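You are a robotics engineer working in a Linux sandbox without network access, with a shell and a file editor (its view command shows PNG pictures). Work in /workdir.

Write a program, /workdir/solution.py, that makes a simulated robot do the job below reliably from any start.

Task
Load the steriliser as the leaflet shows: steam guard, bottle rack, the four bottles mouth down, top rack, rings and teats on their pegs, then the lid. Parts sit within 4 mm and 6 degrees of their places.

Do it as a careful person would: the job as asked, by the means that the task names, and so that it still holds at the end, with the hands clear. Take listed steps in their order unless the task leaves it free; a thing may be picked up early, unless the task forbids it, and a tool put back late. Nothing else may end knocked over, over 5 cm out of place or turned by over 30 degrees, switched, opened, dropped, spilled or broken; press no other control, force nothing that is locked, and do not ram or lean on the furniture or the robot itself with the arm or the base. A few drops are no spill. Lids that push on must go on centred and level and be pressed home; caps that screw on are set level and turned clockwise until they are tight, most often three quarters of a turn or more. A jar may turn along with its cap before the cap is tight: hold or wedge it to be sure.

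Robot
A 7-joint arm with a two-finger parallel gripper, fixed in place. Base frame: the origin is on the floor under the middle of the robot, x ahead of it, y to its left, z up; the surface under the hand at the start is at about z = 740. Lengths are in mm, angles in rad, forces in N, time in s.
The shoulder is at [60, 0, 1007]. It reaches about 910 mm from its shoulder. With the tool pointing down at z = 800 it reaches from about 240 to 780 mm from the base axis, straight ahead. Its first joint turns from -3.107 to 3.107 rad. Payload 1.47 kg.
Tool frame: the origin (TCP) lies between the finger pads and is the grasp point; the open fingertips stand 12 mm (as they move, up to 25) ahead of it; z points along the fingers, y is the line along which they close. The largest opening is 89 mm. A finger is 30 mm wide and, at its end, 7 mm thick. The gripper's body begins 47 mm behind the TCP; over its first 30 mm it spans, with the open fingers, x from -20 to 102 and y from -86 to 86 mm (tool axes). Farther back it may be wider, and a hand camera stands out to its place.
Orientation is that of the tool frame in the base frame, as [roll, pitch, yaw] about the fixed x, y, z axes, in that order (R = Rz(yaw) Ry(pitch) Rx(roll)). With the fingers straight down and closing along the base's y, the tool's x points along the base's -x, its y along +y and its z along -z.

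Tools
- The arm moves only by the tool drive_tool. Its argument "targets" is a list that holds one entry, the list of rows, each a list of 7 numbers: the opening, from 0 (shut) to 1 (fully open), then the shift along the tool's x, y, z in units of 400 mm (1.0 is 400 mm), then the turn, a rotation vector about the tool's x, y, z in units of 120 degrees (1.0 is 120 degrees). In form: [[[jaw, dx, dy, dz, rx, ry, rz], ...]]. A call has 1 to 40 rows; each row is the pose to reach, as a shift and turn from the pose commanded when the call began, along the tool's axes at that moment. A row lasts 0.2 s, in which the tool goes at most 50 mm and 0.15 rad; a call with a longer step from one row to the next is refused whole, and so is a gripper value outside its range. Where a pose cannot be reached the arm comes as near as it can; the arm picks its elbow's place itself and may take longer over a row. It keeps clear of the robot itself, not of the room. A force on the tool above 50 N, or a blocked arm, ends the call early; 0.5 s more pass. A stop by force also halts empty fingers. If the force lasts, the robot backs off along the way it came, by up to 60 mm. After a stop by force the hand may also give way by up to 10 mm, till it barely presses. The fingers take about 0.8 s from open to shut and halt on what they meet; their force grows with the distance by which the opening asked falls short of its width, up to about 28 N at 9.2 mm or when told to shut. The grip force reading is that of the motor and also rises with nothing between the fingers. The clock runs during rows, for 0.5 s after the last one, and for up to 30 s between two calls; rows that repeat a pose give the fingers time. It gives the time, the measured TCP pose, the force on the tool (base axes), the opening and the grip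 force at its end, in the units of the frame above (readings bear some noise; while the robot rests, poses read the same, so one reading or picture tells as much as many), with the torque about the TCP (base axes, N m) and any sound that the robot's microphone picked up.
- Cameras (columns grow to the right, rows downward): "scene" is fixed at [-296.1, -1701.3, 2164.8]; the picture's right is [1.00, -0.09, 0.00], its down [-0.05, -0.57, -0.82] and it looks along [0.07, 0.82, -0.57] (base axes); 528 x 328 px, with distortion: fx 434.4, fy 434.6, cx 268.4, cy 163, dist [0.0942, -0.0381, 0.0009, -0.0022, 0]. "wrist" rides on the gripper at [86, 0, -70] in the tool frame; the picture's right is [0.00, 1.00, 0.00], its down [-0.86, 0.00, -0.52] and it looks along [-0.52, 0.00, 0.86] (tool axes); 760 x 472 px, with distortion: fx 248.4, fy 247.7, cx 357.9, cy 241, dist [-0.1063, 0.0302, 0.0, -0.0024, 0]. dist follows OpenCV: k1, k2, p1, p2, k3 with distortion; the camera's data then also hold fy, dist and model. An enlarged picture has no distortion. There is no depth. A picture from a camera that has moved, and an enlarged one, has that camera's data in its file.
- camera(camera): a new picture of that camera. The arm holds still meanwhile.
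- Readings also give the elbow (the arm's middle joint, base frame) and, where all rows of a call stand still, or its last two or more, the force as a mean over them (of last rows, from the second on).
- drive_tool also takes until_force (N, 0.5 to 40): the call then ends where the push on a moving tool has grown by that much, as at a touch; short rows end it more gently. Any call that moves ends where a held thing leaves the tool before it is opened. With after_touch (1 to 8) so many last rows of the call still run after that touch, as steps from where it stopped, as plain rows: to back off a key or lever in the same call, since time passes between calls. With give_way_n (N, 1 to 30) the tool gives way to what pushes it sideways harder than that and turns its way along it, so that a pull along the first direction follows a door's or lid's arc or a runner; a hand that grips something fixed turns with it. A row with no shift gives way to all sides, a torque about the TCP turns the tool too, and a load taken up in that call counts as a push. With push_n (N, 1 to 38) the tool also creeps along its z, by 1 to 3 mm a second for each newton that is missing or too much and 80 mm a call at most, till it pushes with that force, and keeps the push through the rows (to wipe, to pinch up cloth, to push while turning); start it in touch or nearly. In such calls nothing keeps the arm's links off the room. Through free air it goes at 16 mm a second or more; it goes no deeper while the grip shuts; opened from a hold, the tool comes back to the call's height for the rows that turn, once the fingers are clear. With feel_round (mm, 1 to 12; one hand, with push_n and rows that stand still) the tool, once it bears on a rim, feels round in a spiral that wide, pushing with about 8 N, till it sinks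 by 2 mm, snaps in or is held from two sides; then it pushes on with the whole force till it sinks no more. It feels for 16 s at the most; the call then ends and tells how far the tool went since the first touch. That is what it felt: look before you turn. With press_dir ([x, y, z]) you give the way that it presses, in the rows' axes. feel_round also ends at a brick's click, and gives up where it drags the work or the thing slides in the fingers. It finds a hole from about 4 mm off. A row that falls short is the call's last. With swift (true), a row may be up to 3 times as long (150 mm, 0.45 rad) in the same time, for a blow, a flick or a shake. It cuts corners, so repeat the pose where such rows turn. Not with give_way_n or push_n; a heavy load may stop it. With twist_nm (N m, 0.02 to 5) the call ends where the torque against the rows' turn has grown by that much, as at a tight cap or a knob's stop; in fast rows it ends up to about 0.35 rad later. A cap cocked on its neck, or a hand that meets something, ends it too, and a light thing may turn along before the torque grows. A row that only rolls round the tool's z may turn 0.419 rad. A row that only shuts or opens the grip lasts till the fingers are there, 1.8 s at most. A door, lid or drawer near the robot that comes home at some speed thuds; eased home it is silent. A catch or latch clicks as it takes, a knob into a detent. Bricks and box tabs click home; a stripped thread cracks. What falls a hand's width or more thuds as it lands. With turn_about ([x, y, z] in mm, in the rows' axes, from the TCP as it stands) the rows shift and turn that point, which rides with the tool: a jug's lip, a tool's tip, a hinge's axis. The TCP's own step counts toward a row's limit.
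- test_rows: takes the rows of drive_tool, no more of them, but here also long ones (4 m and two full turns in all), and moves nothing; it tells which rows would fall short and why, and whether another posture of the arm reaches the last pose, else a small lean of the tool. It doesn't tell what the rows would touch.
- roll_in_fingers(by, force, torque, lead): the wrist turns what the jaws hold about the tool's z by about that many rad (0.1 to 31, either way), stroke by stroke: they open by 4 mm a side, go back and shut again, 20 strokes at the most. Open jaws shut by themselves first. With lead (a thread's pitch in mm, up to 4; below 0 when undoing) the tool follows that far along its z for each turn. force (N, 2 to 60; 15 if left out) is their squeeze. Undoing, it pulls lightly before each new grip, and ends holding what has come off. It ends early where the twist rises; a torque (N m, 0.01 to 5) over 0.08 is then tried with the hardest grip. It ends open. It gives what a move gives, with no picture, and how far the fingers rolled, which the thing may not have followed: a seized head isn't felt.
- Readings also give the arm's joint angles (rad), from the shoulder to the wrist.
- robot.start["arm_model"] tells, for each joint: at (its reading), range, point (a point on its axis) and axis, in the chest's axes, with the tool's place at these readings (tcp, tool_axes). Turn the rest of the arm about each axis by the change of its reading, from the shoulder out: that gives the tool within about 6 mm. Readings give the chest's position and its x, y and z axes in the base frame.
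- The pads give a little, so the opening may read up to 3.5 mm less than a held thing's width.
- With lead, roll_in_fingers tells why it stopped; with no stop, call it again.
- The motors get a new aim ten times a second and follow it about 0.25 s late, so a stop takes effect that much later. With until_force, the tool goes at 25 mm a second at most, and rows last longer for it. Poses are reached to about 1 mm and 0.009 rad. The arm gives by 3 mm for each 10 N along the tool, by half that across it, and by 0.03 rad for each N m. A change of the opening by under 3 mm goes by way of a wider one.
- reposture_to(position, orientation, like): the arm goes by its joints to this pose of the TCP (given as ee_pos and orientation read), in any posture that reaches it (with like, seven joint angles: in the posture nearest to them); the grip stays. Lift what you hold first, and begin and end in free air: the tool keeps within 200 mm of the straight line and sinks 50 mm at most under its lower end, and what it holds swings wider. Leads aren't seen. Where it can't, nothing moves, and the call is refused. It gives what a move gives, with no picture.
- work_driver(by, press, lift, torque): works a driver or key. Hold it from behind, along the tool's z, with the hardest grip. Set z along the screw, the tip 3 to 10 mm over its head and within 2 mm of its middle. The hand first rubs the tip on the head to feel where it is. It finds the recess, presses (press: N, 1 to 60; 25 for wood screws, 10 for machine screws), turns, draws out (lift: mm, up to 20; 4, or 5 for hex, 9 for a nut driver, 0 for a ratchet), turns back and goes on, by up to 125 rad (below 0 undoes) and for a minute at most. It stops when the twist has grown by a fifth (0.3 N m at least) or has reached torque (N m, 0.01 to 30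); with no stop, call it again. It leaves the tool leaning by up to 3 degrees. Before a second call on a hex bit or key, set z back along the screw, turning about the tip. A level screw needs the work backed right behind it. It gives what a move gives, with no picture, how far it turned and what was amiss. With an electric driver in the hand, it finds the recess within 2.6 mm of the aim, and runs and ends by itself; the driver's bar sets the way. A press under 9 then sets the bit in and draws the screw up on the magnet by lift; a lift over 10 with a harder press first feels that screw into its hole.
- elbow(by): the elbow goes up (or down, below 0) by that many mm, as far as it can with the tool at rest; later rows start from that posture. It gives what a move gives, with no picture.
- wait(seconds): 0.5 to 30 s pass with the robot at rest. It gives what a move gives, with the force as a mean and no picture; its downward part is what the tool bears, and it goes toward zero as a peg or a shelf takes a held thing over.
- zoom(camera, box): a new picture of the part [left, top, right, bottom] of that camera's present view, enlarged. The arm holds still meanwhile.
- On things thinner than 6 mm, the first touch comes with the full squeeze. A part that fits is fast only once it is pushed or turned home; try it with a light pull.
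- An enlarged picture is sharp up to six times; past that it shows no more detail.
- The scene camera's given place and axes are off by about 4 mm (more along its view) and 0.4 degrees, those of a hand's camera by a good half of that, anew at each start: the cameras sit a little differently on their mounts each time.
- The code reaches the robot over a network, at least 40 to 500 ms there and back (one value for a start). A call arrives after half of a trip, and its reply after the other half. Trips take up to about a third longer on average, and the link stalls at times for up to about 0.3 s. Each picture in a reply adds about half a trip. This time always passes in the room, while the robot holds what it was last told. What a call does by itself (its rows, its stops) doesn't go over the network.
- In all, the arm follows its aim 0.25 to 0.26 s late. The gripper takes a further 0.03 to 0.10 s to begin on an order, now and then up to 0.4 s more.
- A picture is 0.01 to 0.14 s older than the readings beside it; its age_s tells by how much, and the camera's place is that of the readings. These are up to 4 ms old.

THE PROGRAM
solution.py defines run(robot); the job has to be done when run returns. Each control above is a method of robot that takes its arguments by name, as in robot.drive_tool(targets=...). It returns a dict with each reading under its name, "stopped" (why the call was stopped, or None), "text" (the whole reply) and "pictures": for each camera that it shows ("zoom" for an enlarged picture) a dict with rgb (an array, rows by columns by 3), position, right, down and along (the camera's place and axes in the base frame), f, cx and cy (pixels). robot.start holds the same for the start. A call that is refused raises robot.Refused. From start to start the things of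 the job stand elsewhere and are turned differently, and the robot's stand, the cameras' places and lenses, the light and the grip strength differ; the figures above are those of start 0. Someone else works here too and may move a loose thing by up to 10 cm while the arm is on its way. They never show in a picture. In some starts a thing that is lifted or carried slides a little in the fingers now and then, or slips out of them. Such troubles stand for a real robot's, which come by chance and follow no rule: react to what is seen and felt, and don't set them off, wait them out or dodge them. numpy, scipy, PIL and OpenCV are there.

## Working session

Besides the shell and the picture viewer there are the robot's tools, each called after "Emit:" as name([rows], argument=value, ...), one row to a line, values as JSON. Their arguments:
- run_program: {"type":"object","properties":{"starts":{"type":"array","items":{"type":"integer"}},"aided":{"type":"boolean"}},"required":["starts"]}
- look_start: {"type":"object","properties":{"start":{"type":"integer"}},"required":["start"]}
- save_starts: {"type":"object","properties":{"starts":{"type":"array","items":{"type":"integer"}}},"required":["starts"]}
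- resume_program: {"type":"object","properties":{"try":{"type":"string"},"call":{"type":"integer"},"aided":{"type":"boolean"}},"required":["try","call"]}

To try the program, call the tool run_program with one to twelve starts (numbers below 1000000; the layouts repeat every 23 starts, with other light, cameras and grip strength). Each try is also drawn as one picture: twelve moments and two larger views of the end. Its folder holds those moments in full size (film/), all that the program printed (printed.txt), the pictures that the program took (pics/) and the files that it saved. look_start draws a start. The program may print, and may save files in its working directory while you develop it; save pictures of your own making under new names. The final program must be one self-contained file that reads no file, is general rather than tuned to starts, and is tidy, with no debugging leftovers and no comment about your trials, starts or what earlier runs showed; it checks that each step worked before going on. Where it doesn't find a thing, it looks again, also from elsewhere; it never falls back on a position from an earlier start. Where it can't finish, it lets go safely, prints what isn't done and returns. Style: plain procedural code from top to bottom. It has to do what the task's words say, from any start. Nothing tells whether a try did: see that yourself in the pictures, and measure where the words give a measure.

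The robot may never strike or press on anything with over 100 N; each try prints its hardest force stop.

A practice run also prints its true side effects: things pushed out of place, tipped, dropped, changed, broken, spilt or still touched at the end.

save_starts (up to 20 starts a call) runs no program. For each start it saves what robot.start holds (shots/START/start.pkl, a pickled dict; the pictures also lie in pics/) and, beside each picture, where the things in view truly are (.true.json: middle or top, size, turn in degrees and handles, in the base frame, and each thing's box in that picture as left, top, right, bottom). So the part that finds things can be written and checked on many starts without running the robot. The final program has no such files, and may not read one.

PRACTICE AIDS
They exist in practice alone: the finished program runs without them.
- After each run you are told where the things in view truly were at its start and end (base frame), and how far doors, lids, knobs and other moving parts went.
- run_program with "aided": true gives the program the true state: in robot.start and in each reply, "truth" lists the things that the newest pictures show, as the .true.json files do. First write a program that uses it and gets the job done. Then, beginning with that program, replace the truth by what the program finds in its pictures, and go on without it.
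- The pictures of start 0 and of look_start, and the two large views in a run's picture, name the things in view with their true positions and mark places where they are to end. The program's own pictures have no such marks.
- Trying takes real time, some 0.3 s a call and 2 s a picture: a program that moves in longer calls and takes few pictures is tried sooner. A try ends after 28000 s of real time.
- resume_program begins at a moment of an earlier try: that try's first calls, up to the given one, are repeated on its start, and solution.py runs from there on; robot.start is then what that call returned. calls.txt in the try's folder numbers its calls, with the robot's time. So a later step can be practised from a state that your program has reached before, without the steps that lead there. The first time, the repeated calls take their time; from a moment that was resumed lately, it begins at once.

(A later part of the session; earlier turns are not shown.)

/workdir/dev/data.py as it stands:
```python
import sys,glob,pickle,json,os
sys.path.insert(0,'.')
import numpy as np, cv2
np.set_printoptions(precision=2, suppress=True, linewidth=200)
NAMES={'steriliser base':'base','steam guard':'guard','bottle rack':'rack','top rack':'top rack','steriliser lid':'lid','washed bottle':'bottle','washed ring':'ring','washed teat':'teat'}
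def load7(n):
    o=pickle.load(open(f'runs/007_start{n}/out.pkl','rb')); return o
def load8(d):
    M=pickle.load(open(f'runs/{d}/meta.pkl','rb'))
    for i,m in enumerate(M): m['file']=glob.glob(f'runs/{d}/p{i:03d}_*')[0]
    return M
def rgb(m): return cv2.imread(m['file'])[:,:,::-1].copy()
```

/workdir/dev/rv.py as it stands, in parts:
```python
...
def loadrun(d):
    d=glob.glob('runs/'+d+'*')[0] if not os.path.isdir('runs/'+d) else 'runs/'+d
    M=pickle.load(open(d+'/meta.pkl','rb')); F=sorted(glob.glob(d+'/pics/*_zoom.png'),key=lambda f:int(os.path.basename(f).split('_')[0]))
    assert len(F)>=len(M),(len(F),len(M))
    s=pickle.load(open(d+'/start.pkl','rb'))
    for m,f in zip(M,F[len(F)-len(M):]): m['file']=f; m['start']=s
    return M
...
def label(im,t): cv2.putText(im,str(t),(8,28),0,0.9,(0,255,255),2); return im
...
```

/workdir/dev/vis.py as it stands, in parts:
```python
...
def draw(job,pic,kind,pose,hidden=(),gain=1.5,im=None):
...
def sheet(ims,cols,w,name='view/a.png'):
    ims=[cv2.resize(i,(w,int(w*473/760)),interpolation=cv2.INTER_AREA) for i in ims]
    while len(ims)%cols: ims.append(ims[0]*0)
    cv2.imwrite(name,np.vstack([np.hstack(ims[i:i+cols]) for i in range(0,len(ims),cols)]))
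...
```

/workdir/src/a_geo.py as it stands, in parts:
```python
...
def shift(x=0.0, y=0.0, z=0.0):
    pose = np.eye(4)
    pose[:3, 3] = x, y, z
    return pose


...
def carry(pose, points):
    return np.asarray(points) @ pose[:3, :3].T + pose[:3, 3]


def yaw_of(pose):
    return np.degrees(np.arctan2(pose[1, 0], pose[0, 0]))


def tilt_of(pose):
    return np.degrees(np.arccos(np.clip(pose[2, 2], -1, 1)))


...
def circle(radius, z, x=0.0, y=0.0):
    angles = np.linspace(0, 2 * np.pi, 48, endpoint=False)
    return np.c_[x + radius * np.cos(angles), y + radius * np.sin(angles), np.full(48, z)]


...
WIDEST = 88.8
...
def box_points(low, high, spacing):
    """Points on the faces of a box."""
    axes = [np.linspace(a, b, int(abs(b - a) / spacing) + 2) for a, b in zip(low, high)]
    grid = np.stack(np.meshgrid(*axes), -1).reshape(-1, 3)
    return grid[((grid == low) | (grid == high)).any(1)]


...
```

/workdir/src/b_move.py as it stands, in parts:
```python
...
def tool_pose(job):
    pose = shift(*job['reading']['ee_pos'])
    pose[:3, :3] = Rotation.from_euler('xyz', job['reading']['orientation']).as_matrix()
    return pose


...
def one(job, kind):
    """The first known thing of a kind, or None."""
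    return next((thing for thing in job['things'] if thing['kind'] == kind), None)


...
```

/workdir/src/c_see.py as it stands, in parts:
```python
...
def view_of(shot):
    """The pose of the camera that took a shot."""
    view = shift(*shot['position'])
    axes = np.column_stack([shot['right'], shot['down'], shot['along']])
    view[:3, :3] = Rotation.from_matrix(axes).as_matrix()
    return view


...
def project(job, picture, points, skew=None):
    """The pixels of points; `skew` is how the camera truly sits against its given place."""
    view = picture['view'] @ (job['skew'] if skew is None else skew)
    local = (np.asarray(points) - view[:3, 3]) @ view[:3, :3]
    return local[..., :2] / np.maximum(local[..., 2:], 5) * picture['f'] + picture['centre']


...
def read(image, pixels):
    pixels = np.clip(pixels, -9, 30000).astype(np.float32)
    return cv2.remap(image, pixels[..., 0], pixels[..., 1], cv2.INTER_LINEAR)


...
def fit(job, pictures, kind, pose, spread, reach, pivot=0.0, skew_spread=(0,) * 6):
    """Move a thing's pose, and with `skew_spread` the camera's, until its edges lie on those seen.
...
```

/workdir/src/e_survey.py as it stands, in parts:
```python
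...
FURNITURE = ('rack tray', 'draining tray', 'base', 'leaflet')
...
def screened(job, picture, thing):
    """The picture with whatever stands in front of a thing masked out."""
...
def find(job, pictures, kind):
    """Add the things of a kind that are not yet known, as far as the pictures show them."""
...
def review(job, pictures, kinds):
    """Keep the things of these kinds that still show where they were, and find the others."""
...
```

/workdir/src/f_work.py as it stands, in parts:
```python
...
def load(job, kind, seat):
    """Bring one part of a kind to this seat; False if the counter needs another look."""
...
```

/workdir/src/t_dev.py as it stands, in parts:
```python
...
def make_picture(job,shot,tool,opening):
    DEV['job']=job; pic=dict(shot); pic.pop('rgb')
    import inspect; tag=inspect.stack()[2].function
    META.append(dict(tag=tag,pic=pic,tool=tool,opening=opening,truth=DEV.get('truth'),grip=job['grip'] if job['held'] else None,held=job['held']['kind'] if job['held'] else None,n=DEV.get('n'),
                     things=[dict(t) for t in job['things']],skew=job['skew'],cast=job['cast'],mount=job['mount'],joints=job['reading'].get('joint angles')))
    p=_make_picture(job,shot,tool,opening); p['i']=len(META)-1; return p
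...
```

```bash
cd /workdir; cat dev/rv.py dev/tt.py src/t_dev.py; ls runs | wc -l; ls runs | tail -40 | tr '\n' ' '; ls shots | tr '\n' ' '
```

```text
from vis import *
def loadrun(d):
    d=glob.glob('runs/'+d+'*')[0] if not os.path.isdir('runs/'+d) else 'runs/'+d
    M=pickle.load(open(d+'/meta.pkl','rb')); F=sorted(glob.glob(d+'/pics/*_zoom.png'),key=lambda f:int(os.path.basename(f).split('_')[0]))
    assert len(F)>=len(M),(len(F),len(M))
    s=pickle.load(open(d+'/start.pkl','rb'))
    for m,f in zip(M,F[len(F)-len(M):]): m['file']=f; m['start']=s
    return M
def jobat(M,i):
    m=M[i]; s=m['start']; chest=shift(*s['chest position']); chest[:3,:3]=np.array(s['chest axes']).T
    th=[dict(t) for t in m['things']]
    job=dict(robot=types.SimpleNamespace(start=s),reading=dict(ee_pos=m['tool'][:3,3],orientation=Rotation.from_matrix(m['tool'][:3,:3]).as_euler('xyz'),opening=m['opening']),arm=s['arm_model'],chest=chest,shoulder=carry(chest,s['arm_model']['point'][0]),jaw=m['opening'],held=None,grip=m['grip'],things=th,skew=m['skew'],cast=m['cast'],mount=m['mount'],mounts=[m['mount']]*(i+1))
    if m['held']: job['held']=min([t for t in th if t['kind']==m['held'] and t['seat'] is None],key=lambda t:min(gap(t['pose'],x['tool']) for x in M[max(0,i-4):i+1] if x['held']))
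    return job
def picat(job,M,i): m=M[i]; return make_picture(job,dict(m['pic'],rgb=rgb(m)),m['tool'],m['opening'])
def label(im,t): cv2.putText(im,str(t),(8,28),0,0.9,(0,255,255),2); return im
if __name__=='__main__':
    ims=[]
    for a in sys.argv[1:]:
        p=a.split(':'); M=loadrun(p[0])
        for i in p[1].split(','):
            i=int(i); job=jobat(M,i); pic=picat(job,M,i)
            if len(p)>2:
                T=[t for t in job['things'] if t['kind']==p[2]]
                if job['held'] and job['held']['kind']==p[2]: ims.append(label(draw(job,pic,p[2],pic['tool']@job['grip'],gain=1.3),i)); continue
                t=min(T,key=lambda t:np.linalg.norm(project(job,pic,t['pose'][:3,3])-[380,236])); ims.append(label(draw(job,screened(job,pic,t),p[2],t['pose'],gain=1.3),i))
            else: ims.append(label(np.clip(pic['rgb'][:,:,::-1]*1.3,0,255).astype(np.uint8).copy(),i))
    sheet(ims,min(3,len(ims)),600)
# tt.py RUN:first,last : teat sightings in those survey pictures
from rv import *
def survey(d,a,b,kind='teat'):
    M=loadrun(d); job=jobat(M,min(b+6 if a==0 else b+1,len(M)-1)); job['held']=None; job['rounds']=1
    pics=[picat(job,M,i) for i in range(a,b+1)]
    job['things']=[t for t in job['things'] if t['kind'] not in postures(kind) or t['seat'] is not None]
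    T={tuple(np.round(t['centre'][:2])) for m in M[a:b+1] for t in m['truth'] or [] if NAMES.get(t['name'])==kind and t['centre'][2]<850}
    return M,job,pics,T
if __name__=='__main__':
  for x in sys.argv[1:]:
    d,r=x.split(':'); a,b=map(int,r.split(',')); M,job,pics,T=survey(d,a,b); print(x,'cast',job['cast'].round(2),'true',[list(map(int,t)) for t in T])
    for score,pose in sweep(job,pics,'teat',(400,130,TABLE+2),680,10):
        p,q=measure_standing(job,pics,{'kind':'teat','pose':pose},10)
        print('  %.2f+%.2f'%(score,q),p[:2,3].round(),'TRUE' if min(norm(p[:2,3]-t) for t in T)<8 else '')
    for t in T:
        p,q=measure_standing(job,pics,{'kind':'teat','pose':shift(*t,742)},10); s=sweep(job,pics,'teat',(*t,742),6,1)
        cols=[]
        for pic in best_views(job,pics,{'kind':'teat','pose':p}):
            for r in (7,21):
                c=read(pic['rgb'],project(job,pic,circle(r,750,*t))[None])[0]/job['cast']; L=100*np.log(c+2); cols.append('%.0f,%.0f,%.0f'%(np.median(c[:,1]),np.median(L[:,0]-L[:,1]),np.median(L[:,2]-L[:,1])))
        print('  at true',list(map(int,t)),'%.2f+%.2f'%(s[0][0] if s else 0,q),' '.join(cols))


# ================================================================ dev logging (not in the final file)
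import pickle, time, traceback
np.set_printoptions(precision=1, suppress=True, linewidth=200)
NAMES={'steriliser base':'base','steam guard':'guard','bottle rack':'rack','top rack':'top rack','steriliser lid':'lid','washed bottle':'bottle','washed ring':'ring','washed teat':'teat'}
LOG=[]; META=[]; DEV={}; TRUTH=[]
def log(*a):
    j=DEV.get('job'); LOG.append('%4.0f #%-3d p%-3d '%(j['reading']['time_s'] if j else 0,DEV.get('n',0),len(META)-1)+' '.join(str(x) for x in a))
class Spy:
    def __init__(s,robot): s.r=robot; s.start=robot.start; s.Refused=robot.Refused
    def __getattr__(s,name):
        def call(**k):
            r=getattr(s.r,name)(**k); DEV['n']=DEV.get('n',0)+1; DEV['truth']=r.get('truth')
            if r.get('stopped') and 'as much as was asked' not in r['stopped']: log('STOP',name,r['stopped'][:230])
            t=r.get('text','')
            if name=='drive_tool': DEV['last']=t
            for w in ('thud','click','crack','heard','sound','short','left the'):
                if w in t and name!='zoom': log('TEXT',name,t[max(0,t.find(w)-100):t.find(w)+100].replace('\n',' ')); break
            return r
        return call
_make_picture=make_picture
def make_picture(job,shot,tool,opening):
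    DEV['job']=job; pic=dict(shot); pic.pop('rgb')
    import inspect; tag=inspect.stack()[2].function
    META.append(dict(tag=tag,pic=pic,tool=tool,opening=opening,truth=DEV.get('truth'),grip=job['grip'] if job['held'] else None,held=job['held']['kind'] if job['held'] else None,n=DEV.get('n'),
                     things=[dict(t) for t in job['things']],skew=job['skew'],cast=job['cast'],mount=job['mount'],joints=job['reading'].get('joint angles')))
    p=_make_picture(job,shot,tool,opening); p['i']=len(META)-1; return p
def truth_near(kind,pose):
    if kind in LYING: pose=pose@LYING[kind]; kind=kind[6:]
    c=carry(pose,(0,0,HEIGHT[kind]/2)); T=[t for t in DEV.get('truth') or [] if NAMES.get(t['name'])==kind]
    if not T: return ''
    t=min(T,key=lambda t:np.linalg.norm(t['centre']-c)); return 'true%s tilt %s'%(np.array(t['centre'])-c,t['tilt'])
_fit=fit
def fit(job,pictures,kind,pose,spread,reach,*a,**k):
    r=_fit(job,pictures,kind,pose,spread,reach,*a,**k)
    import inspect; st=[f.function for f in inspect.stack()[1:4]]
    if 'find' not in st and 'sightings' not in st and not (st[0]=='measure_held' and r[1]<0.6 and np.linalg.norm(pose[:3,3]-(pictures[0]['tool']@job['grip'])[:3,3])>3):
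        d=np.linalg.inv(pose)@r[0]; log('  fit',kind,st[1],'q%.2f'%r[1],'d',r[0][:3,3]-pose[:3,3],turn_of(d),truth_near(kind,r[0]) if len(pictures)==1 else '')
    return r
def traced(name):
    f=globals().get(name)
    if f is None: return
    def g(job,*a,**k):
        th=[x for x in a if isinstance(x,dict) and 'kind' in x]; d=(th[0]['kind']+str(th[0]['pose'][:3,3])) if th else ''
        log('>',name,d); r=f(job,*a,**k); log('<',name,r if not isinstance(r,np.ndarray) else r[:3,3],'F',job['reading'].get('wrist_force'),'op',job['reading'].get('opening')); return r
    globals()[name]=g
for _n in ('take_stock','calibrate','take','put','lower','let_go','stand_at','check_seat','set_upright','look_closely','feel_in','straighten_arm'): traced(_n)
_follow=follow
def follow(job,poses,*a,**k):
    r=_follow(job,poses,*a,**k)
    if r=='fell short': log('SHORT',poses[-1][:3,3],job['reading']['text'].replace('\n',' | ')[:420],'PREV',DEV.get('last','').replace('\n',' | '))
    return r
_run=run
def run(robot):
    try: _run(Spy(robot))
    except Exception: log(traceback.format_exc()); print(traceback.format_exc()[-600:])
    finally:
        open('log.txt','w').write('\n'.join(LOG)+'\n'); pickle.dump(META,open('meta.pkl','wb')); pickle.dump({k:v for k,v in robot.start.items()},open('start.pkl','wb'))
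145
029_start26 029_start46 029_start47 029_start48 030_start26 030_start27 030_start30 030_start48 031_start26 031_start28 031_start29 031_start46 032_start26 032_start28 032_start29 033_start132 033_start133 033_start134 033_start135 033_start136 033_start137 033_start138 033_start139 033_start140 033_start141 033_start142 033_start143 034_start144 034_start145 034_start146 034_start147 034_start148 034_start149 034_start150 034_start151 034_start152 034_start153 034_start154 035_start145 035_start151 0 1 10 11 12 13 14 15 16 17 18 19 2 20 21 22 23 24 25 3 4 5 6 7 8 9 
```

```bash
cd /workdir; export OMP_NUM_THREADS=1; head -30 dev/vis.py; ls runs/035_start151 | head; ls runs/035_start151/pics | head -12; ls -d runs/*/meta.pkl | wc -l; ls -d runs/*/meta.pkl | sed 's/runs\///; s/\/meta.pkl//' | tr '\n' ' '
```

```text
from data import *
import types
S=types.ModuleType('S')
exec(compile(''.join(open('src/'+f).read() for f in sorted(os.listdir('src')) if f[0] in 'abcdefg'),'core','exec'),S.__dict__)
globals().update({k:v for k,v in S.__dict__.items() if not k.startswith('__')})
def tthings(tr):
    out=[]
    for t in tr or []:
        if t['name'] in NAMES:
            k=NAMES[t['name']]; c=t['centre']
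            out.append(dict(kind=k,pose=shift(c[0],c[1],t['foot_top_z'][0])@turn(z=t['yaw']),tilt=t['tilt'],centre=np.array(c)))
    return out
def mkjob(n,wide):
    s=pickle.load(open(f'shots/{n}/start.pkl','rb')); chest=shift(*s['chest position']); chest[:3,:3]=np.array(s['chest axes']).T
    job=dict(robot=types.SimpleNamespace(start=s),reading=s,arm=s['arm_model'],chest=chest,shoulder=carry(chest,s['arm_model']['point'][0]),jaw=WIDEST,held=None,grip=None,things=[],skew=np.eye(4),table=740.)
    job['mount']=np.linalg.inv(tool_pose(job))@view_of(s['pictures']['wrist']); job['mounts']=[job['mount']]
    w=wide[450:465,300:420].reshape(-1,3).mean(0); job['cast']=(w/w[1]).astype(np.float32)
    return job
def pic8(job,m): return make_picture(job,dict(m['pic'],rgb=rgb(m)),m['tool'],m['opening'])
def draw(job,pic,kind,pose,hidden=(),gain=1.5,im=None):
    clear=pic['clear']
    if im is None:
        im=np.clip(pic['rgb'][:,:,::-1]*gain,0,255).astype(np.uint8).copy()
        cv2.drawContours(im,cv2.findContours(clear,cv2.RETR_LIST,1)[0],-1,(255,128,0),1)
    P,N,Q,good=find_edges(job,pic,kind,pose,2.5)
    if len(P):
        uv=project(job,pic,carry(pose,P))
        for p,q,g in zip(uv,Q,good): cv2.circle(im,(int(p[0]*8),int(p[1]*8)),10,(0,255,0) if g and np.linalg.norm(p-q)<1.5 else (0,0,255),-1,cv2.LINE_AA,3)
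    return im
def sheet(ims,cols,w,name='view/a.png'):
calls.txt
film
film.png
log.txt
meta.pkl
pics
printed.txt
solution.py
start.pkl
000_scene.json
000_scene.png
000_wrist.json
000_wrist.png
006_zoom.json
006_zoom.png
009_zoom.json
009_zoom.png
013_zoom.json
013_zoom.png
016_zoom.json
016_zoom.png
87
008_start0 008_start1 008_start2 008_start4 009_start13 010_start3 010_start5 010_start6 010_start7 011_start10 011_start11 011_start12 011_start13 011_start8 011_start9 013_start10 013_start14 013_start15 013_start16 013_start17 013_start18 014_start19 014_start20 014_start21 014_start22 014_start33 014_start39 015_start26 015_start27 015_start28 015_start29 015_start30 015_start31 015_start32 015_start34 015_start44 015_start46 015_start47 015_start48 016_start35 016_start36 016_start52 016_start53 016_start56 016_start60 016_start61 016_start62 016_start63 016_start64 016_start65 016_start66 019_start58 019_start70 019_start75 019_start79 019_start85 019_start88 025_start104 026_start104 026_start109 026_start121 026_start127 026_start129 026_start131 027_start26 027_start46 027_start47 027_start48 028_start46 028_start47 029_start26 029_start46 029_start47 029_start48 030_start26 030_start27 030_start30 030_start48 031_start26 031_start28 031_start29 031_start46 032_start26 032_start28 032_start29 035_start145 035_start151 
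```

```bash
cd /workdir; export OMP_NUM_THREADS=1; python dev/rv.py 035_start151:0,1,2,3,4,6 && echo ok
```

```text
ok
```

View /workdir/view/a.png

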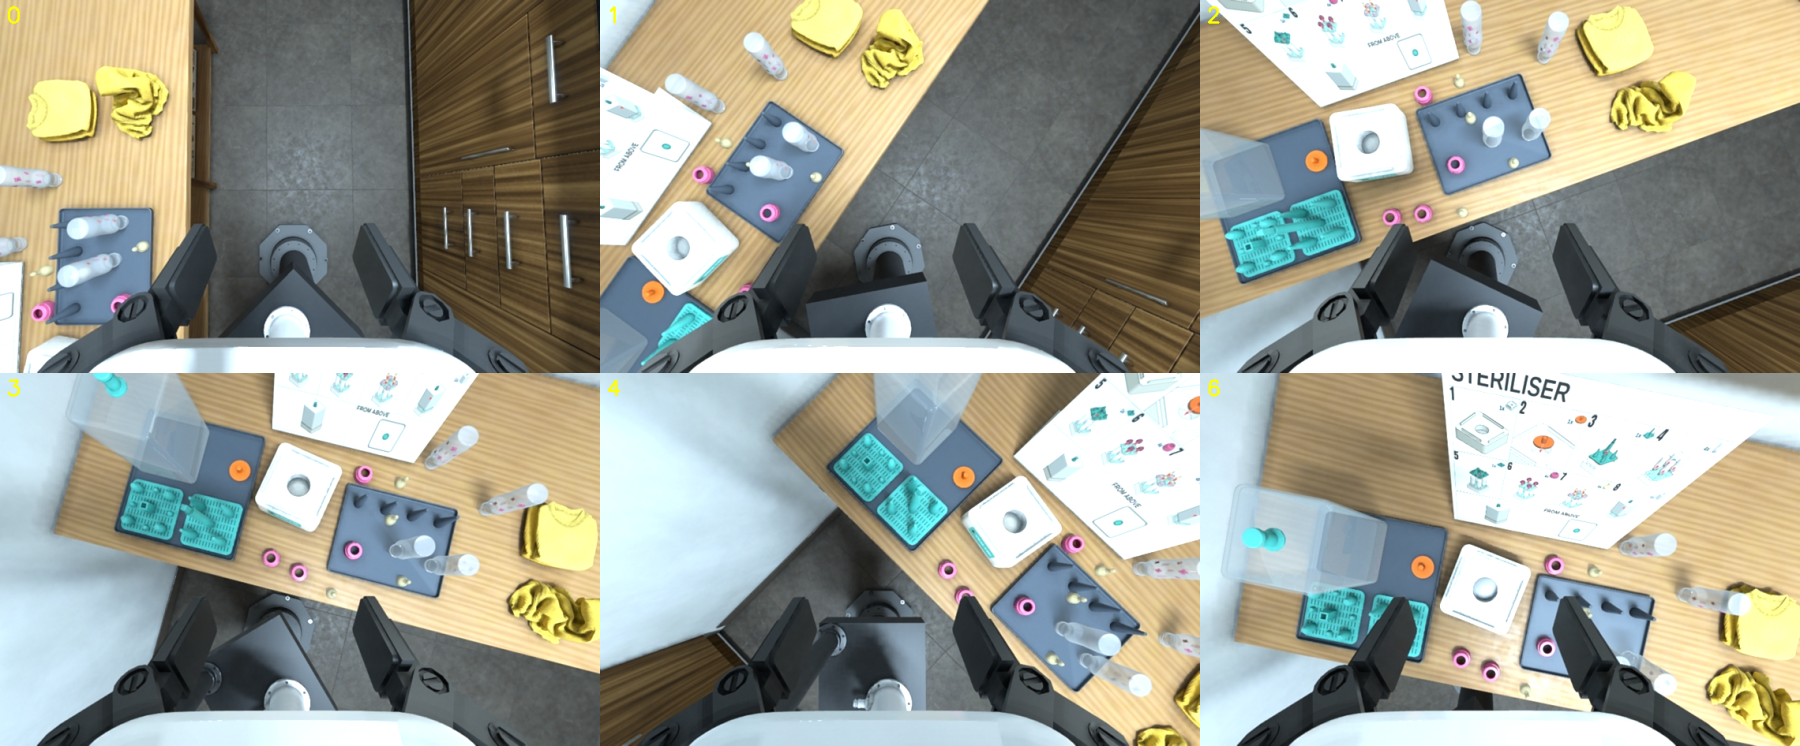

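```bash
cd /workdir; cat dev/idx.py; cat dev/when.py; cat dev/data.py | head -40; cat runs/034_start151/pics/006_zoom.json; ls runs | sed 's/_start.*//' | uniq -c | tr '\n' ' '; nproc; free -g | head -2
```

```text
# idx.py RUN:i,j ... -> view/a.png with those zoom pictures
import sys,glob,os,cv2,numpy as np
ims=[]
for a in sys.argv[1:]:
    r,cs=a.split(':'); F=sorted(glob.glob('runs/'+r+'/pics/*_zoom.png'),key=lambda f:int(os.path.basename(f).split('_')[0]))
    for c in cs.split(','):
        im=cv2.resize(np.clip(cv2.imread(F[int(c)])*1.2,0,255).astype(np.uint8),(400,248),interpolation=cv2.INTER_AREA); cv2.putText(im,r[-3:]+':'+c,(6,22),0,0.7,(0,255,255),2); ims.append(im)
while len(ims)%4: ims.append(ims[0]*0)
cv2.imwrite('view/a.png',np.vstack([np.hstack(ims[i:i+4]) for i in range(0,len(ims),4)]))
# when.py RUN.. : indices of wide (survey) pictures after the first survey
import sys,glob,os,json
for r in sys.argv[1:]:
  for d in sorted(glob.glob('runs/'+r+'*')):
    F=sorted(glob.glob(d+'/pics/*_zoom.json'),key=lambda f:int(os.path.basename(f).split('_')[0])); J=[json.load(open(f)) for f in F]
    Z=[l.split()[0] for l in open(d+'/calls.txt') if l.split()[-1]=='zoom']
    W=[i for i,j in enumerate(J) if abs(j['f']-J[0]['f'])<0.2 and j['position'][2]>1200 and i>8]
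    print(d[5:],len(F),[(i,Z[i]) for i in W if i-1 not in W])
import sys,glob,pickle,json,os
sys.path.insert(0,'.')
import numpy as np, cv2
np.set_printoptions(precision=2, suppress=True, linewidth=200)
NAMES={'steriliser base':'base','steam guard':'guard','bottle rack':'rack','top rack':'top rack','steriliser lid':'lid','washed bottle':'bottle','washed ring':'ring','washed teat':'teat'}
def load7(n):
    o=pickle.load(open(f'runs/007_start{n}/out.pkl','rb')); return o
def load8(d):
    M=pickle.load(open(f'runs/{d}/meta.pkl','rb'))
    for i,m in enumerate(M): m['file']=glob.glob(f'runs/{d}/p{i:03d}_*')[0]
    return M
def rgb(m): return cv2.imread(m['file'])[:,:,::-1].copy()
{"position": [319.5, -257.9, 1256.7], "right": [-0.7042, -0.71, 0.0017], "down": [-0.7096, 0.7038, -0.0329], "along": [0.0222, -0.0244, -0.9994], "f": 228.1, "cx": 362.2, "cy": 241.7, "age_s": 0.042}      1 003       1 004       1 005       1 006      12 007       4 008       1 009       4 010       6 011       1 012       6 013       6 014      12 015      12 016       1 017       1 018       6 019       1 020      12 021       1 022       1 023       1 024       1 025       6 026       4 027       2 028       4 029       4 030       4 031       3 032      12 033      11 034       2 035 2
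               total        used        free      shared  buff/cache   available
Mem:               3           0           3           0           0           3
```

```bash
cd /workdir; cat src/a_geo.py
```

```text
"""Load the bottle steriliser: guard, bottle rack, bottles, top rack, rings, teats, lid.

The hand camera surveys the counter and is calibrated on the steriliser's base. Each part is then
gripped, measured in the fingers, lowered onto its seat by feel and checked in a picture. Where a
step fails, the counter is surveyed again, and a part that has tipped over is stood up.

Lengths are in mm and angles in degrees. A pose is a 4 x 4 matrix in the base frame. The frame
of a part lies in the middle of its foot, with z up as the part is loaded. `job` is the dict that
holds the robot, its last reading, the camera's calibration and what is known of each thing.
"""
import cv2
import numpy as np
from numpy.linalg import inv, norm
from scipy.spatial.transform import Rotation

# ---------------------------------------------------------------- poses and shapes


def shift(x=0.0, y=0.0, z=0.0):
    pose = np.eye(4)
    pose[:3, 3] = x, y, z
    return pose


def turn(x=0.0, y=0.0, z=0.0):
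    """The pose that turns by a rotation vector."""
    pose = np.eye(4)
    pose[:3, :3] = cv2.Rodrigues(np.radians([x, y, z]))[0]
    return pose


def turn_of(pose):
    return Rotation.from_matrix(pose[:3, :3]).as_rotvec(degrees=True)


def carry(pose, points):
    return np.asarray(points) @ pose[:3, :3].T + pose[:3, 3]


def yaw_of(pose):
    return np.degrees(np.arctan2(pose[1, 0], pose[0, 0]))


def tilt_of(pose):
    return np.degrees(np.arccos(np.clip(pose[2, 2], -1, 1)))


def wrap(angle, period=360.0):
    return (angle + period / 2) % period - period / 2


def distance(a, b):
    return norm(a[:3, 3] - b[:3, 3])


def gap(a, b):
    """The level distance between two poses."""
    return norm(a[:2, 3] - b[:2, 3])


def circle(radius, z, x=0.0, y=0.0):
    angles = np.linspace(0, 2 * np.pi, 48, endpoint=False)
    return np.c_[x + radius * np.cos(angles), y + radius * np.sin(angles), np.full(48, z)]


def oblong(half_x, half_y, corner, z):
    arc = circle(corner, z, half_x - corner, half_y - corner)[:13:2]
    return np.vstack([arc, arc[::-1] * [-1, 1, 1], arc * [-1, -1, 1], arc[::-1] * [1, -1, 1]])


def lathe(*profile, x=0.0, y=0.0):
    """A round body, given as pairs of radius and height."""
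    return np.vstack([circle(radius, z, x, y) for radius, z in profile])


def block(half, corner, *heights):
    """A square with rounded corners, at each of these heights."""
    return np.vstack([oblong(half, half, corner, z) for z in heights])


def fourfold(piece):
    return [carry(turn(z=angle), piece) for angle in (0, 90, 180, 270)]


def corners(low, high):
    return np.stack(np.meshgrid(*zip(low, high)), -1).reshape(-1, 3).astype(float)


def top_of(pieces):
    return np.vstack(pieces)[:, 2].max()


def resting(pose, pieces):
    """The pose, raised until these pieces just rest on the level of its origin."""
    return shift(z=-carry(pose, np.vstack(pieces))[:, 2].min()) @ pose


def tray(half_x, half_y):
    floor = corners((-half_x, -half_y, 0), (half_x, half_y, 4))
    rims = [corners((half_x - 5, -half_y, 0), (half_x, half_y, 12)),
            corners((-half_x, half_y - 5, 0), (half_x, half_y, 12))]
    return [floor, *rims, *(rim * [-1, -1, 1] for rim in rims)]


# Each kind of thing as a list of convex pieces.
DRAINING_PEGS = (-118.5, -39.5, 39.5, 118.5)
SHAPE = {
    'base': [block(90, 18, 0, 50.5)],
    'guard': [lathe((29.9, 0.9), (30.3, 4.3)), lathe((7, 4.3), (7, 19))],
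    'rack': [block(74.9, 16, 0, 4.4), lathe((10.4, 5), (10.4, 122)), block(6, 0.1, 122, 143.5),
             *fourfold(lathe((13.5, 5), (4.6, 64), x=42, y=42))],
    'bottle': [lathe((17.5, 0), (19, 5), (19, 12), (17.5, 17)),
               lathe((17.5, 17), (25.5, 34), (24, 65)),
               lathe((24, 65), (25.3, 100), (24.7, 109.5), (23, 112))],
    'top rack': [block(74.9, 16, 0, 3.8), block(11, 0.1, 4, 34),
                 *fourfold(lathe((11.5, 4), (11.5, 23), (6, 31), x=47, y=47)),
                 *fourfold(lathe((8, 4), (8, 7.5), (5, 11), x=55))],
    'ring': [lathe((24.3, 0.4), (24, 12.6)), lathe((20.8, 12.6), (20.8, 18.7), (18.6, 21))],
    'teat': [lathe((14.9, 0), (14.5, 7), (12.4, 12), (5.7, 18.5)),
             lathe((5, 18.5), (6.3, 30.4), (4.4, 34.7), (2, 36))],
    'lid': [np.vstack([block(86.3, 15, 0, 171), block(84, 15, 177)]),
            lathe((20, 177), (20, 180), (13, 200)), lathe((15.9, 204.7), (14, 208.5))],
    'rack tray': [np.vstack([oblong(174.6, 184.6, 13, z) for z in (0, 10)])],
    'draining tray': [np.vstack([oblong(160, 130, 14, z) for z in (0, 10)]),
                      *(lathe((14, 4), (3.5, 64), x=x, y=80) for x in DRAINING_PEGS)],
    'leaflet': [np.array([[x, y, z] for x in (-211, 211) for y, z in ((0, 0), (146, 265))])],
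}

# Parts that may end on their side if they fall, and their tilt as they lie there. LYING gives the
# part's frame in that of the lying part, which has z up and x toward the part's top.
TIPPED = {'bottle': 90, 'ring': 90, 'teat': 110}
LYING = {'lying ' + kind: resting(turn(y=tilt) @ shift(z=-top_of(SHAPE[kind]) / 2), SHAPE[kind])
         for kind, tilt in TIPPED.items()}
SHAPE.update({'lying ' + kind: [carry(LYING['lying ' + kind], piece) for piece in SHAPE[kind]]
              for kind in TIPPED})

HEIGHT = {kind: top_of(pieces) for kind, pieces in SHAPE.items()}
TRAYS = ('rack tray', 'draining tray')
SQUARE = ('base', 'rack', 'top rack', 'lid')

# The same for keeping clear of things: with the base's ribs, hollow trays and the leaflet's prop.
BULK = {
    **SHAPE,
    'base': [*SHAPE['base'], *fourfold(corners((76, -55, 50), (82, 55, 59)))],
    'rack tray': tray(174.6, 184.6),
    'draining tray': tray(160, 130) + [circle(radius, z, x, 80) for x in DRAINING_PEGS
                                       for radius, z in ((14, 20), (11, 35), (8.5, 50), (6, 64))],
    'leaflet': [corners((-211, 0.55 * z - 12, 0), (211, 230, z)) for z in range(20, 290, 20)],
}

# Where each kind goes: the thing that bears it, its seats in that thing's frame, and how far
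# above its seat it first meets something.
SEATS = {
    'guard': ('base', [shift(z=28)], 22),
    'rack': ('base', [shift(z=50)], 9),
    'bottle': ('rack', [turn(z=a) @ shift(42, 42, 5) for a in (0, 90, 180, 270)], 60),
    'top rack': ('rack', [shift(z=122)], 24),
    'ring': ('top rack', [turn(z=a) @ shift(47, 47, 4) for a in (0, 180, 90, 270)], 27),
    'teat': ('top rack', [turn(z=a) @ shift(55, 0, 4) for a in (0, 180, 90, 270)], 7),
    'lid': ('base', [shift(z=50)], 162),
}

# The ways to grip each kind, the surest first: its width there, the lowest height of the pads,
# the opening with which the fingers come, how far the hand may lean, and what the grip costs.
# A grip that costs LAST_RESORT is too shallow for more than lifting a part out of a tight spot.
LAST_RESORT = 100
GRIPS = {
    'guard': [(14, 6.5, 44, 20, 0)],
    'rack': [(12, 123.5, 44, 40, 0)],
    'bottle': [(50, 86, 80, 40, 0), (50, 86, 63, 40, 4)],
    'top rack': [(22, 9, 52, 40, 0)],
    'ring': [(48.4, 1.5, 72, 40, 0), (48.4, 1.5, 60, 40, 4), (41.8, 14, 60, 10, LAST_RESORT)],
    'teat': [(12.4, 19, 44, 40, 0), (12.4, 19, 26, 40, 4)],
    'lid': [(32, 187, 66, 40, 0)],
}

# The grips on a lying part: their places along its axis, its width there, how far the pads reach
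# past the axis, and the turn after which the part comes to stand when it is let go.
RIGHTING = {
    'bottle': ((86, 72, 100, 58), 50, 15, 90),
    'ring': ((6.5,), 48.4, 8, 65),
    'teat': ((3.5,), 29.6, 4, 85),
}

TABLE = 740.0
TRAY_FLOOR = TABLE + 4
WIDEST = 88.8
FINGERS_DOWN = turn(x=180)
CAMERA = np.array([[0, -0.856, -0.517, 86], [1, 0, 0, 0], [0, -0.517, 0.856, -70.5], [0, 0, 0, 1]])


def postures(kind):
    return (kind, 'lying ' + kind) if kind in TIPPED else (kind,)


def lead(opening):
    """How far the fingertips stand ahead of the TCP."""
    return np.sqrt(55 ** 2 - (opening / 2 - 9) ** 2) - 30


def attitude(heading, lean):
    """The hand with its camera toward `heading` and its fingers leaning that way from plumb."""
    return turn(z=heading) @ turn(y=-lean) @ FINGERS_DOWN


def aimed(point, heading, lean, back):
    """The pose of the hand from which its camera looks straight at a point from `back` away."""
    return shift(*point) @ attitude(heading, lean) @ shift(*-CAMERA[:3, 3] - back * CAMERA[:3, 2])


def box_points(low, high, spacing):
    """Points on the faces of a box."""
    axes = [np.linspace(a, b, int(abs(b - a) / spacing) + 2) for a, b in zip(low, high)]
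    grid = np.stack(np.meshgrid(*axes), -1).reshape(-1, 3)
    return grid[((grid == low) | (grid == high)).any(1)]


def hand_points(opening):
    """Points on the skin of the fingers and, with some room to spare, of the gripper's body."""
    inner, tip = opening / 2, lead(opening)
    finger = np.vstack([box_points((-14.5, inner, tip - 10), (14.5, inner + 7, tip), 5),
                        box_points((-14.5, inner, tip - 34), (14.5, inner + 12, tip - 10), 6),
                        box_points((-17, inner, -47), (17, inner + 34, tip - 34), 8)])
    return np.vstack([finger, finger * [1, -1, 1],
                      box_points((-24, -inner - 44, -77), (24, inner + 44, -43), 9),
                      box_points((24, -55, -110), (106, 55, -41), 9),
                      box_points((-42, -70, -190), (42, 70, -74), 12)])
```

```bash
cd /workdir; export OMP_NUM_THREADS=1; cat > dev/sv.py <<'EOF'
# survey data of every start that was run: the first nine wide pictures
from vis import *
S0=pickle.load(open('shots/0/start.pkl','rb'))
def runs_by_start():
    out={}
    for d in sorted(glob.glob('runs/0*_start*')):
        b,n=os.path.basename(d).split('_start')
        if int(b)<15: continue
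        F=zooms(d)
        if len(F)<20: continue
        J=[json.load(open(f[:-4]+'.json')) for f in F[:9]]
        if all(abs(j['f']-J[0]['f'])<0.3 and j['position'][2]>1150 for j in J) and J[0]['position'][1]<-200:
            if int(n) not in out or os.path.exists(d+'/meta.pkl'): out[int(n)]=d
    return out
def zooms(d): return sorted(glob.glob(d+'/pics/*_zoom.png'),key=lambda f:int(os.path.basename(f).split('_')[0]))
def shot_of(f):
    j=json.load(open(f[:-4]+'.json')); j['rgb']=cv2.imread(f)[:,:,::-1].copy(); return j
def blank_job(d):
    s=S0; chest=shift(*s['chest position']); chest[:3,:3]=np.array(s['chest axes']).T
    w=json.load(open(d+'/pics/000_wrist.json'))
    job=dict(robot=types.SimpleNamespace(start=s),reading=s,arm=s['arm_model'],chest=chest,shoulder=carry(chest,s['arm_model']['point'][0]),jaw=WIDEST,held=None,grip=None,things=[],skew=np.eye(4),cast=np.ones(3),rounds=1,calibrated=False)
    job['mount']=np.linalg.inv(tool_pose(job))@view_of(s['pictures']['wrist']); job['mounts']=[job['mount']]
    return job
def pic_of(job,f,opening=WIDEST):
    sh=shot_of(f); return make_picture(job,sh,view_of(sh)@inv(job['mount']),opening)
if __name__=='__main__':
    R=runs_by_start(); print(len(R)); out={}
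    for n,d in sorted(R.items()):
        job=blank_job(d); P=[pic_of(job,f) for f in zooms(d)[:9]]
        review(job,P[:5],FURNITURE[:3])
        out[n]=dict(d=d,furniture=[dict(t) for t in job['things']])
        if os.path.exists(d+'/meta.pkl'):
            M=pickle.load(open(d+'/meta.pkl','rb'))
            out[n]['truth']={(t['name'],tuple(np.round(t['centre']))) for m in M[:9] for t in m['truth'] or []}; out[n]['skew']=M[min(20,len(M)-1)]['skew']
        print(n,len(job['things']),end='; ',flush=True)
    pickle.dump(out,open('dev/sv.pkl','wb'))
EOF
time python dev/sv.py
```

```text
69
26 3; 27 3; 28 3; 29 3; 30 3; 31 3; 32 3; 34 3; 35 3; 36 3; 44 3; 46 3; 47 3; 48 3; 52 3; 53 3; 56 3; 58 3; 60 3; 61 3; 62 3; 63 3; 64 3; 65 3; 66 3; 70 3; 75 3; 79 3; 85 3; 88 3; 101 3; 102 3; 103 3; 104 3; 105 3; 106 3; 107 3; 108 3; 109 3; 110 3; 111 3; 112 3; 121 3; 127 3; 129 3; 131 3; 132 3; 133 3; 134 3; 135 3; 136 3; 137 3; 138 3; 139 3; 140 3; 141 3; 142 3; 143 3; 144 3; 145 3; 146 3; 147 3; 148 3; 149 3; 150 3; 151 3; 152 3; 153 3; 154 3; 
real	6m19.236s
user	6m4.581s
sys	0m11.235s
```

```bash
cd /workdir; export OMP_NUM_THREADS=1; cat > dev/wb.py <<'EOF'
from sv import *
D=pickle.load(open('dev/sv.pkl','rb'))
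def rb(c):
    L=100*np.log(c+2); return np.median(L[:,0]-L[:,1]),np.median(L[:,2]-L[:,1])
def samp(job,P,pts):
    c=np.vstack([read(p['rgb']*p['clear'][...,None],project(job,p,pts)[None])[0] for p in P]); return c[c.min(1)>15]
rows={}
for n,x in sorted(D.items()):
    job=blank_job(x['d']); job['things']=x['furniture']; P=[pic_of(job,f) for f in zooms(x['d'])[:9]]
    b=one(job,'base')['pose']; top=samp(job,P[:5],carry(b,circle(55,50.5)))
    hand=np.vstack([p['rgb'][452:466:4,250:500:5].reshape(-1,3) for p in P[:5]])
    t=one(job,'draining tray')['pose']; g=box_points((-140,-110,4),(140,40,4),20); tr=samp(job,P[:5],carry(t,g))
    t=one(job,'rack tray')['pose']; g=box_points((-150,-160,4),(150,160,4),20); tr2=samp(job,P[:5],carry(t,g))
    ok=top[(top.max(1)<245)&(top.min(1)>40)]
    print(n,'top %3.0f %3.0f%%'%(np.median(top[:,1]),100*len(ok)/len(top)),'%3.0f,%3.0f'%rb(ok) if len(ok) else '  -,  -','all %3.0f,%3.0f'%rb(top),'| hand %3.0f'%np.median(hand[:,1]),'%3.0f,%3.0f'%rb(hand[hand.max(1)<245]) if (hand.max(1)<245).any() else '-','| tray %3.0f'%np.median(tr[:,1]),'%3.0f,%3.0f'%rb(tr), '| tray-top %3.0f,%3.0f'%tuple(np.subtract(rb(tr),rb(ok))) if len(ok) else '')
EOF
python dev/wb.py
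```

```text
26 top 220  86%  -6,  2 all  -6,  2 | hand 240  -4,  2 | tray 103 -16, 15 | tray-top -10, 13
27 top 214 100%  -7,  4 all  -7,  4 | hand 223  -3,  3 | tray 106 -19, 19 | tray-top -12, 15
28 top 177 100%  -7, -1 all  -7, -1 | hand 168  -5, -2 | tray  75 -16, 11 | tray-top  -9, 12
29 top 211 100%  -1, -0 all  -1, -0 | hand 184  -1,  1 | tray  91 -11, 13 | tray-top  -9, 13
30 top 245  45%   1, -5 all   1, -4 | hand 239   1, -3 | tray 113  -8,  7 | tray-top  -9, 12
31 top 242  65%  -3, -0 all  -3, -0 | hand 196  -5,  2 | tray 106 -12, 12 | tray-top  -8, 12
32 top 193 100%  -6,  2 all  -6,  2 | hand 163  -7,  4 | tray  85 -13, 15 | tray-top  -8, 13
34 top 200 100%  -1, -8 all  -1, -8 | hand 197  -2, -7 | tray  89  -9,  3 | tray-top  -8, 11
35 top 213 100%  -4, -5 all  -4, -5 | hand 221  -5, -4 | tray 102 -14,  8 | tray-top -10, 14
36 top 239  45%  -7,  3 all  -7,  3 | hand 254  -7,  6 | tray 111 -15, 16 | tray-top  -8, 13
44 top 171 100%  -4, -6 all  -4, -6 | hand 153  -5,  1 | tray  84 -11,  5 | tray-top  -8, 11
46 top 179 100%  -1, -2 all  -1, -2 | hand 208  -1,  1 | tray  75 -10, 10 | tray-top  -9, 12
47 top 217  95%  -2, -1 all  -2, -1 | hand 174  -3,  1 | tray  93 -10, 11 | tray-top  -8, 12
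48 top 174 100%  -1, -1 all  -1, -1 | hand 193  -1, -0 | tray  74  -9, 12 | tray-top  -8, 12
52 top 217 100%  -4,  1 all  -4,  1 | hand 236  -3, -1 | tray  93 -13, 14 | tray-top  -9, 13
53 top 206 100%  -4, -1 all  -4, -1 | hand 227  -3, -2 | tray  91 -14, 11 | tray-top  -9, 12
56 top 212 100%  -3, -1 all  -3, -1 | hand 255  -3,  1 | tray  84 -10, 12 | tray-top  -7, 13
58 top 225 100%  -5,  0 all  -5,  0 | hand 175  -6,  3 | tray 102 -13, 12 | tray-top  -9, 12
60 top 191 100%  -4,  1 all  -4,  1 | hand 207  -2, -0 | tray  78 -13, 14 | tray-top  -9, 14
61 top 208  99%  -4,  1 all  -4,  1 | hand 220  -3,  2 | tray  90 -13, 15 | tray-top  -9, 13
62 top 178 100%  -4,  1 all  -4,  1 | hand 177  -5,  1 | tray  83 -13, 14 | tray-top  -8, 13
63 top 174 100%  -4, -5 all  -4, -5 | hand 202  -3, -6 | tray  79 -12,  7 | tray-top  -8, 12
64 top 184 100% -14, 10 all -14, 10 | hand 126 -13, 11 | tray  81 -23, 24 | tray-top  -9, 14
65 top 234  85%  -1, -0 all  -1, -1 | hand 228  -3, -1 | tray 113 -13, 13 | tray-top -12, 14
66 top 184 100%  -5, -4 all  -5, -4 | hand 141  -6,  1 | tray  79 -14,  8 | tray-top  -9, 12
70 top 204 100%  -2, -3 all  -2, -3 | hand 254  -4,  1 | tray  79 -10, 10 | tray-top  -8, 12
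75 top 247  41%  -7, -0 all  -6, -0 | hand 235  -4, -1 | tray 104 -17, 13 | tray-top -10, 13
79 top 244  50%  -3,  0 all  -3,  0 | hand 245  -5,  2 | tray 112 -13, 15 | tray-top -10, 15
85 top 195 100%  -4, -1 all  -4, -1 | hand 164  -3, -3 | tray  88 -13, 11 | tray-top  -9, 13
88 top 223  97%  -2, -2 all  -2, -2 | hand 236   0, -0 | tray  98 -11, 10 | tray-top  -9, 11
101 top 200  99% -10,  4 all -10,  4 | hand 165 -11,  5 | tray  89 -19, 17 | tray-top  -9, 13
102 top 243  53%  -4, -2 all  -4, -2 | hand 246  -5,  0 | tray 105 -11, 10 | tray-top  -7, 12
103 top 168 100%  -5,  0 all  -5,  0 | hand 140  -5,  2 | tray  79 -13, 12 | tray-top  -8, 12
104 top 202 100%  -6,  1 all  -6,  1 | hand 128  -8,  4 | tray  90 -16, 13 | tray-top  -9, 12
105 top 222 100%  -1, -2 all  -1, -2 | hand 231  -1, -1 | tray  98 -10, 10 | tray-top  -9, 12
106 top 181 100%  -7,  2 all  -7,  2 | hand 131  -8,  5 | tray  77 -16, 16 | tray-top  -9, 13
107 top 226  81%  -7,  5 all  -6,  4 | hand 250  -6,  4 | tray 106 -17, 19 | tray-top -10, 14
108 top 198 100%  -1, -6 all  -1, -6 | hand 135  -1, -4 | tray  95  -9,  6 | tray-top  -9, 12
109 top 177 100%  -0, -1 all  -0, -1 | hand 242  -1,  1 | tray  70  -9, 13 | tray-top  -9, 14
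110 top 172 100%  -2, -2 all  -2, -2 | hand 217  -4,  3 | tray  72 -10, 11 | tray-top  -8, 12
111 top 254  45%  -2, -4 all  -0, -0 | hand 255  -3, -1 | tray 113 -10,  7 | tray-top  -8, 11
112 top 198 100%  -4, -0 all  -4, -0 | hand 189  -4,  2 | tray  88 -12, 12 | tray-top  -8, 12
121 top 246  43%  -3,  0 all  -3,  0 | hand 253  -4,  3 | tray 103 -12, 13 | tray-top  -9, 13
127 top 219 100%  -4, -1 all  -4, -1 | hand 210  -6,  3 | tray  98 -13, 12 | tray-top  -9, 13
129 top 206 100%  -1, -3 all  -1, -3 | hand 217   1, -3 | tray  90 -10,  9 | tray-top  -9, 12
131 top 191 100%  -4, -2 all  -4, -2 | hand 128  -3, -2 | tray  84 -13, 11 | tray-top  -9, 13
132 top 169 100%  -3, -0 all  -3, -0 | hand 249  -2, -0 | tray  71 -11, 13 | tray-top  -8, 13
133 top 227  77%   1, -3 all   1, -3 | hand 233   0, -1 | tray 105  -8, 10 | tray-top  -9, 12
134 top 254  45%  -4,  1 all  -1,  0 | hand 221  -5,  3 | tray 113 -13, 15 | tray-top  -9, 14
135 top 209 100%  -4,  1 all  -4,  1 | hand 174  -5,  4 | tray  88 -12, 13 | tray-top  -8, 12
136 top 185 100%  -7,  4 all  -7,  4 | hand 247  -6,  5 | tray  80 -15, 16 | tray-top  -8, 13
137 top 171 100%  -4, -2 all  -4, -2 | hand 212   1, -1 | tray  70 -13, 11 | tray-top -10, 13
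138 top 205 100%  -2, -0 all  -2, -0 | hand 200  -3,  0 | tray  85 -11, 13 | tray-top  -9, 13
139 top 201  96%  -4,  2 all  -4,  2 | hand 255  -8,  7 | tray  88 -14, 17 | tray-top -10, 15
140 top 172 100%  -7,  4 all  -7,  4 | hand 127  -6,  2 | tray  76 -16, 17 | tray-top  -9, 13
141 top 224  62% -11,  5 all -11,  5 | hand 246 -11,  6 | tray  97 -21, 18 | tray-top -10, 13
142 top 210 100%   1, -7 all   1, -7 | hand 240   0, -5 | tray  88  -8,  5 | tray-top  -9, 12
143 top 162 100%  -3, -4 all  -3, -4 | hand 249  -4, -1 | tray  63 -11,  8 | tray-top  -8, 12
144 top 204 100%  -7, -1 all  -7, -1 | hand 248 -11,  8 | tray  82 -16, 13 | tray-top -10, 13
145 top 254  21%  -6,  1 all  -4,  0 | hand 254  -7,  3 | tray 127 -16, 13 | tray-top  -9, 12
146 top 223  98%  -3,  3 all  -3,  3 | hand 239  -2,  0 | tray  94 -12, 18 | tray-top  -9, 15
147 top 207 100%  -3, -5 all  -3, -5 | hand 170  -3, -4 | tray  94 -11,  6 | tray-top  -8, 11
148 top 195 100%   1, -1 all   1, -1 | hand 190   0,  2 | tray  76  -6, 12 | tray-top  -7, 13
149 top 211  78%  -0, -6 all  -0, -6 | hand 163  -2, -1 | tray 110  -8,  5 | tray-top  -7, 11
150 top 206 100%  -6,  3 all  -6,  3 | hand 129  -6,  5 | tray  91 -15, 16 | tray-top  -9, 13
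151 top 255   0%   -,  - all  -5, -0 | hand 254 -11,  5 | tray 116 -21, 18 
152 top 222  78%  -3,  3 all  -3,  3 | hand 228  -5,  4 | tray  99 -12, 16 | tray-top  -9, 13
153 top 220  99%  -3,  1 all  -3,  1 | hand 254  -2,  1 | tray 102 -11, 14 | tray-top  -9, 13
154 top 210 100%  -4, -4 all  -4, -4 | hand 130  -5, -1 | tray  95 -12,  7 | tray-top  -8, 12
```

```bash
cd /workdir; export OMP_NUM_THREADS=1; python dev/idx.py 034_start145:141,142,143,144,145,155,156,157; python - <<'EOF'
import sys; sys.path.insert(0,'dev')
from sv import *
from rv import loadrun
M=loadrun('035_start145'); print(len(M), len(zooms('runs/034_start145')))
print([ (i,m['tag']) for i,m in enumerate(M) if i>=126])
EOF
sed -n '/ zoom/p' runs/034_start145/calls.txt | sed -n '140,147p'
```

```text
125 191
[]
714 887.2 s zoom
718 892.6 s zoom
721 896.5 s zoom
726 903.8 s zoom
730 914.7 s zoom
733 917.1 s zoom
741 925.5 s zoom
745 934.0 s zoom
```

View /workdir/view/a.png

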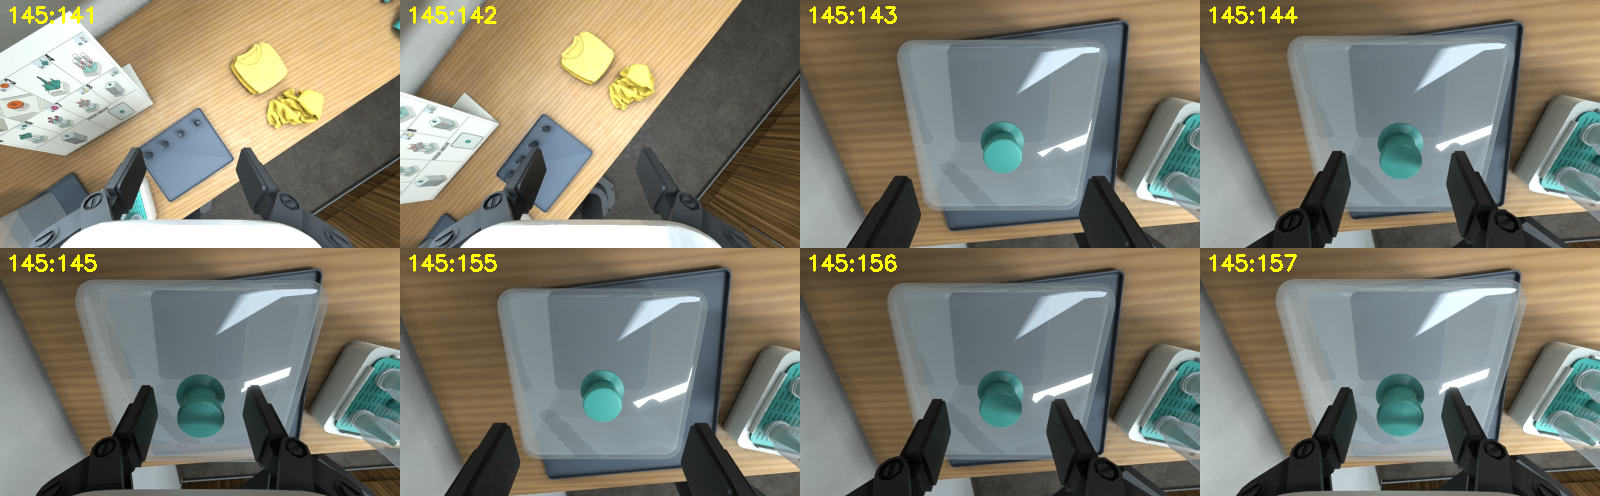

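```bash
cd /workdir; export OMP_NUM_THREADS=1; cat > dev/lid145.py <<'EOF'
from sv import *
from rv import loadrun,label
M=loadrun('035_start145'); d='runs/034_start145'; F=zooms(d); job=blank_job(d); job['mount']=M[-1]['mount']; job['mounts']=[job['mount']]*100; job['skew']=M[-1]['skew']; job['cast']=M[-1]['cast']
job['things']=[dict(t) for t in M[-1]['things'] if t['kind']!='lid']
P=[pic_of(job,f) for f in F[134:143]]; job['rounds']=2
find(job,P,'lid'); lid=one(job,'lid'); print(lid['pose'][:3,3],yaw_of(lid['pose']))
ims=[]
for use in (0,1):
  th=dict(lid); job['things']=[t for t in job['things'] if t['kind']!='lid']+[th]
  for i,op,reach in ((143,66,10),(144,66,6),(145,66,4)):
    pic=screened(job,pic_of(job,F[i],op),th)
    a,qa,_=fit(job,[pic],'lid',th['pose'],(reach,reach,1,0,0,reach/2),reach)
    b,qb,_=fit(job,[pic],'lid',th['pose'],(reach,reach,4,4,4,reach/2),max(reach,8))
    print(i,'level %.2f'%qa,carry(a,(0,0,195)),'tilt %.1f'%tilt_of(a),'| free %.2f'%qb,carry(b,(0,0,195)),'tilt %.1f'%tilt_of(b))
    th['pose']=b if use and qb>qa+0.2 else a
    ims.append(label(draw(job,pic,'lid',th['pose'],gain=1.2),i))
sheet(ims,3,600)
EOF
python dev/lid145.py
```

```text
[207.04 641.26 744.  ] 38.326243285096496
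143 level 0.50 [206.86 640.18 939.15] tilt 0.0 | free 0.81 [206.57 637.9  942.73] tilt 2.9
144 level 0.48 [206.82 640.43 939.53] tilt 0.0 | free 0.83 [206.4  637.87 942.79] tilt 2.8
145 level 0.41 [206.78 640.53 939.47] tilt 0.0 | free 0.62 [204.48 641.04 938.74] tilt 2.8
143 level 0.50 [206.86 640.18 939.15] tilt 0.0 | free 0.81 [206.57 637.9  942.73] tilt 2.9
144 level 0.83 [206.27 637.93 942.81] tilt 2.9 | free 0.83 [206.4  637.86 942.8 ] tilt 2.8
145 level 0.81 [206.36 637.74 942.73] tilt 2.9 | free 0.81 [206.49 637.62 942.74] tilt 2.8
```

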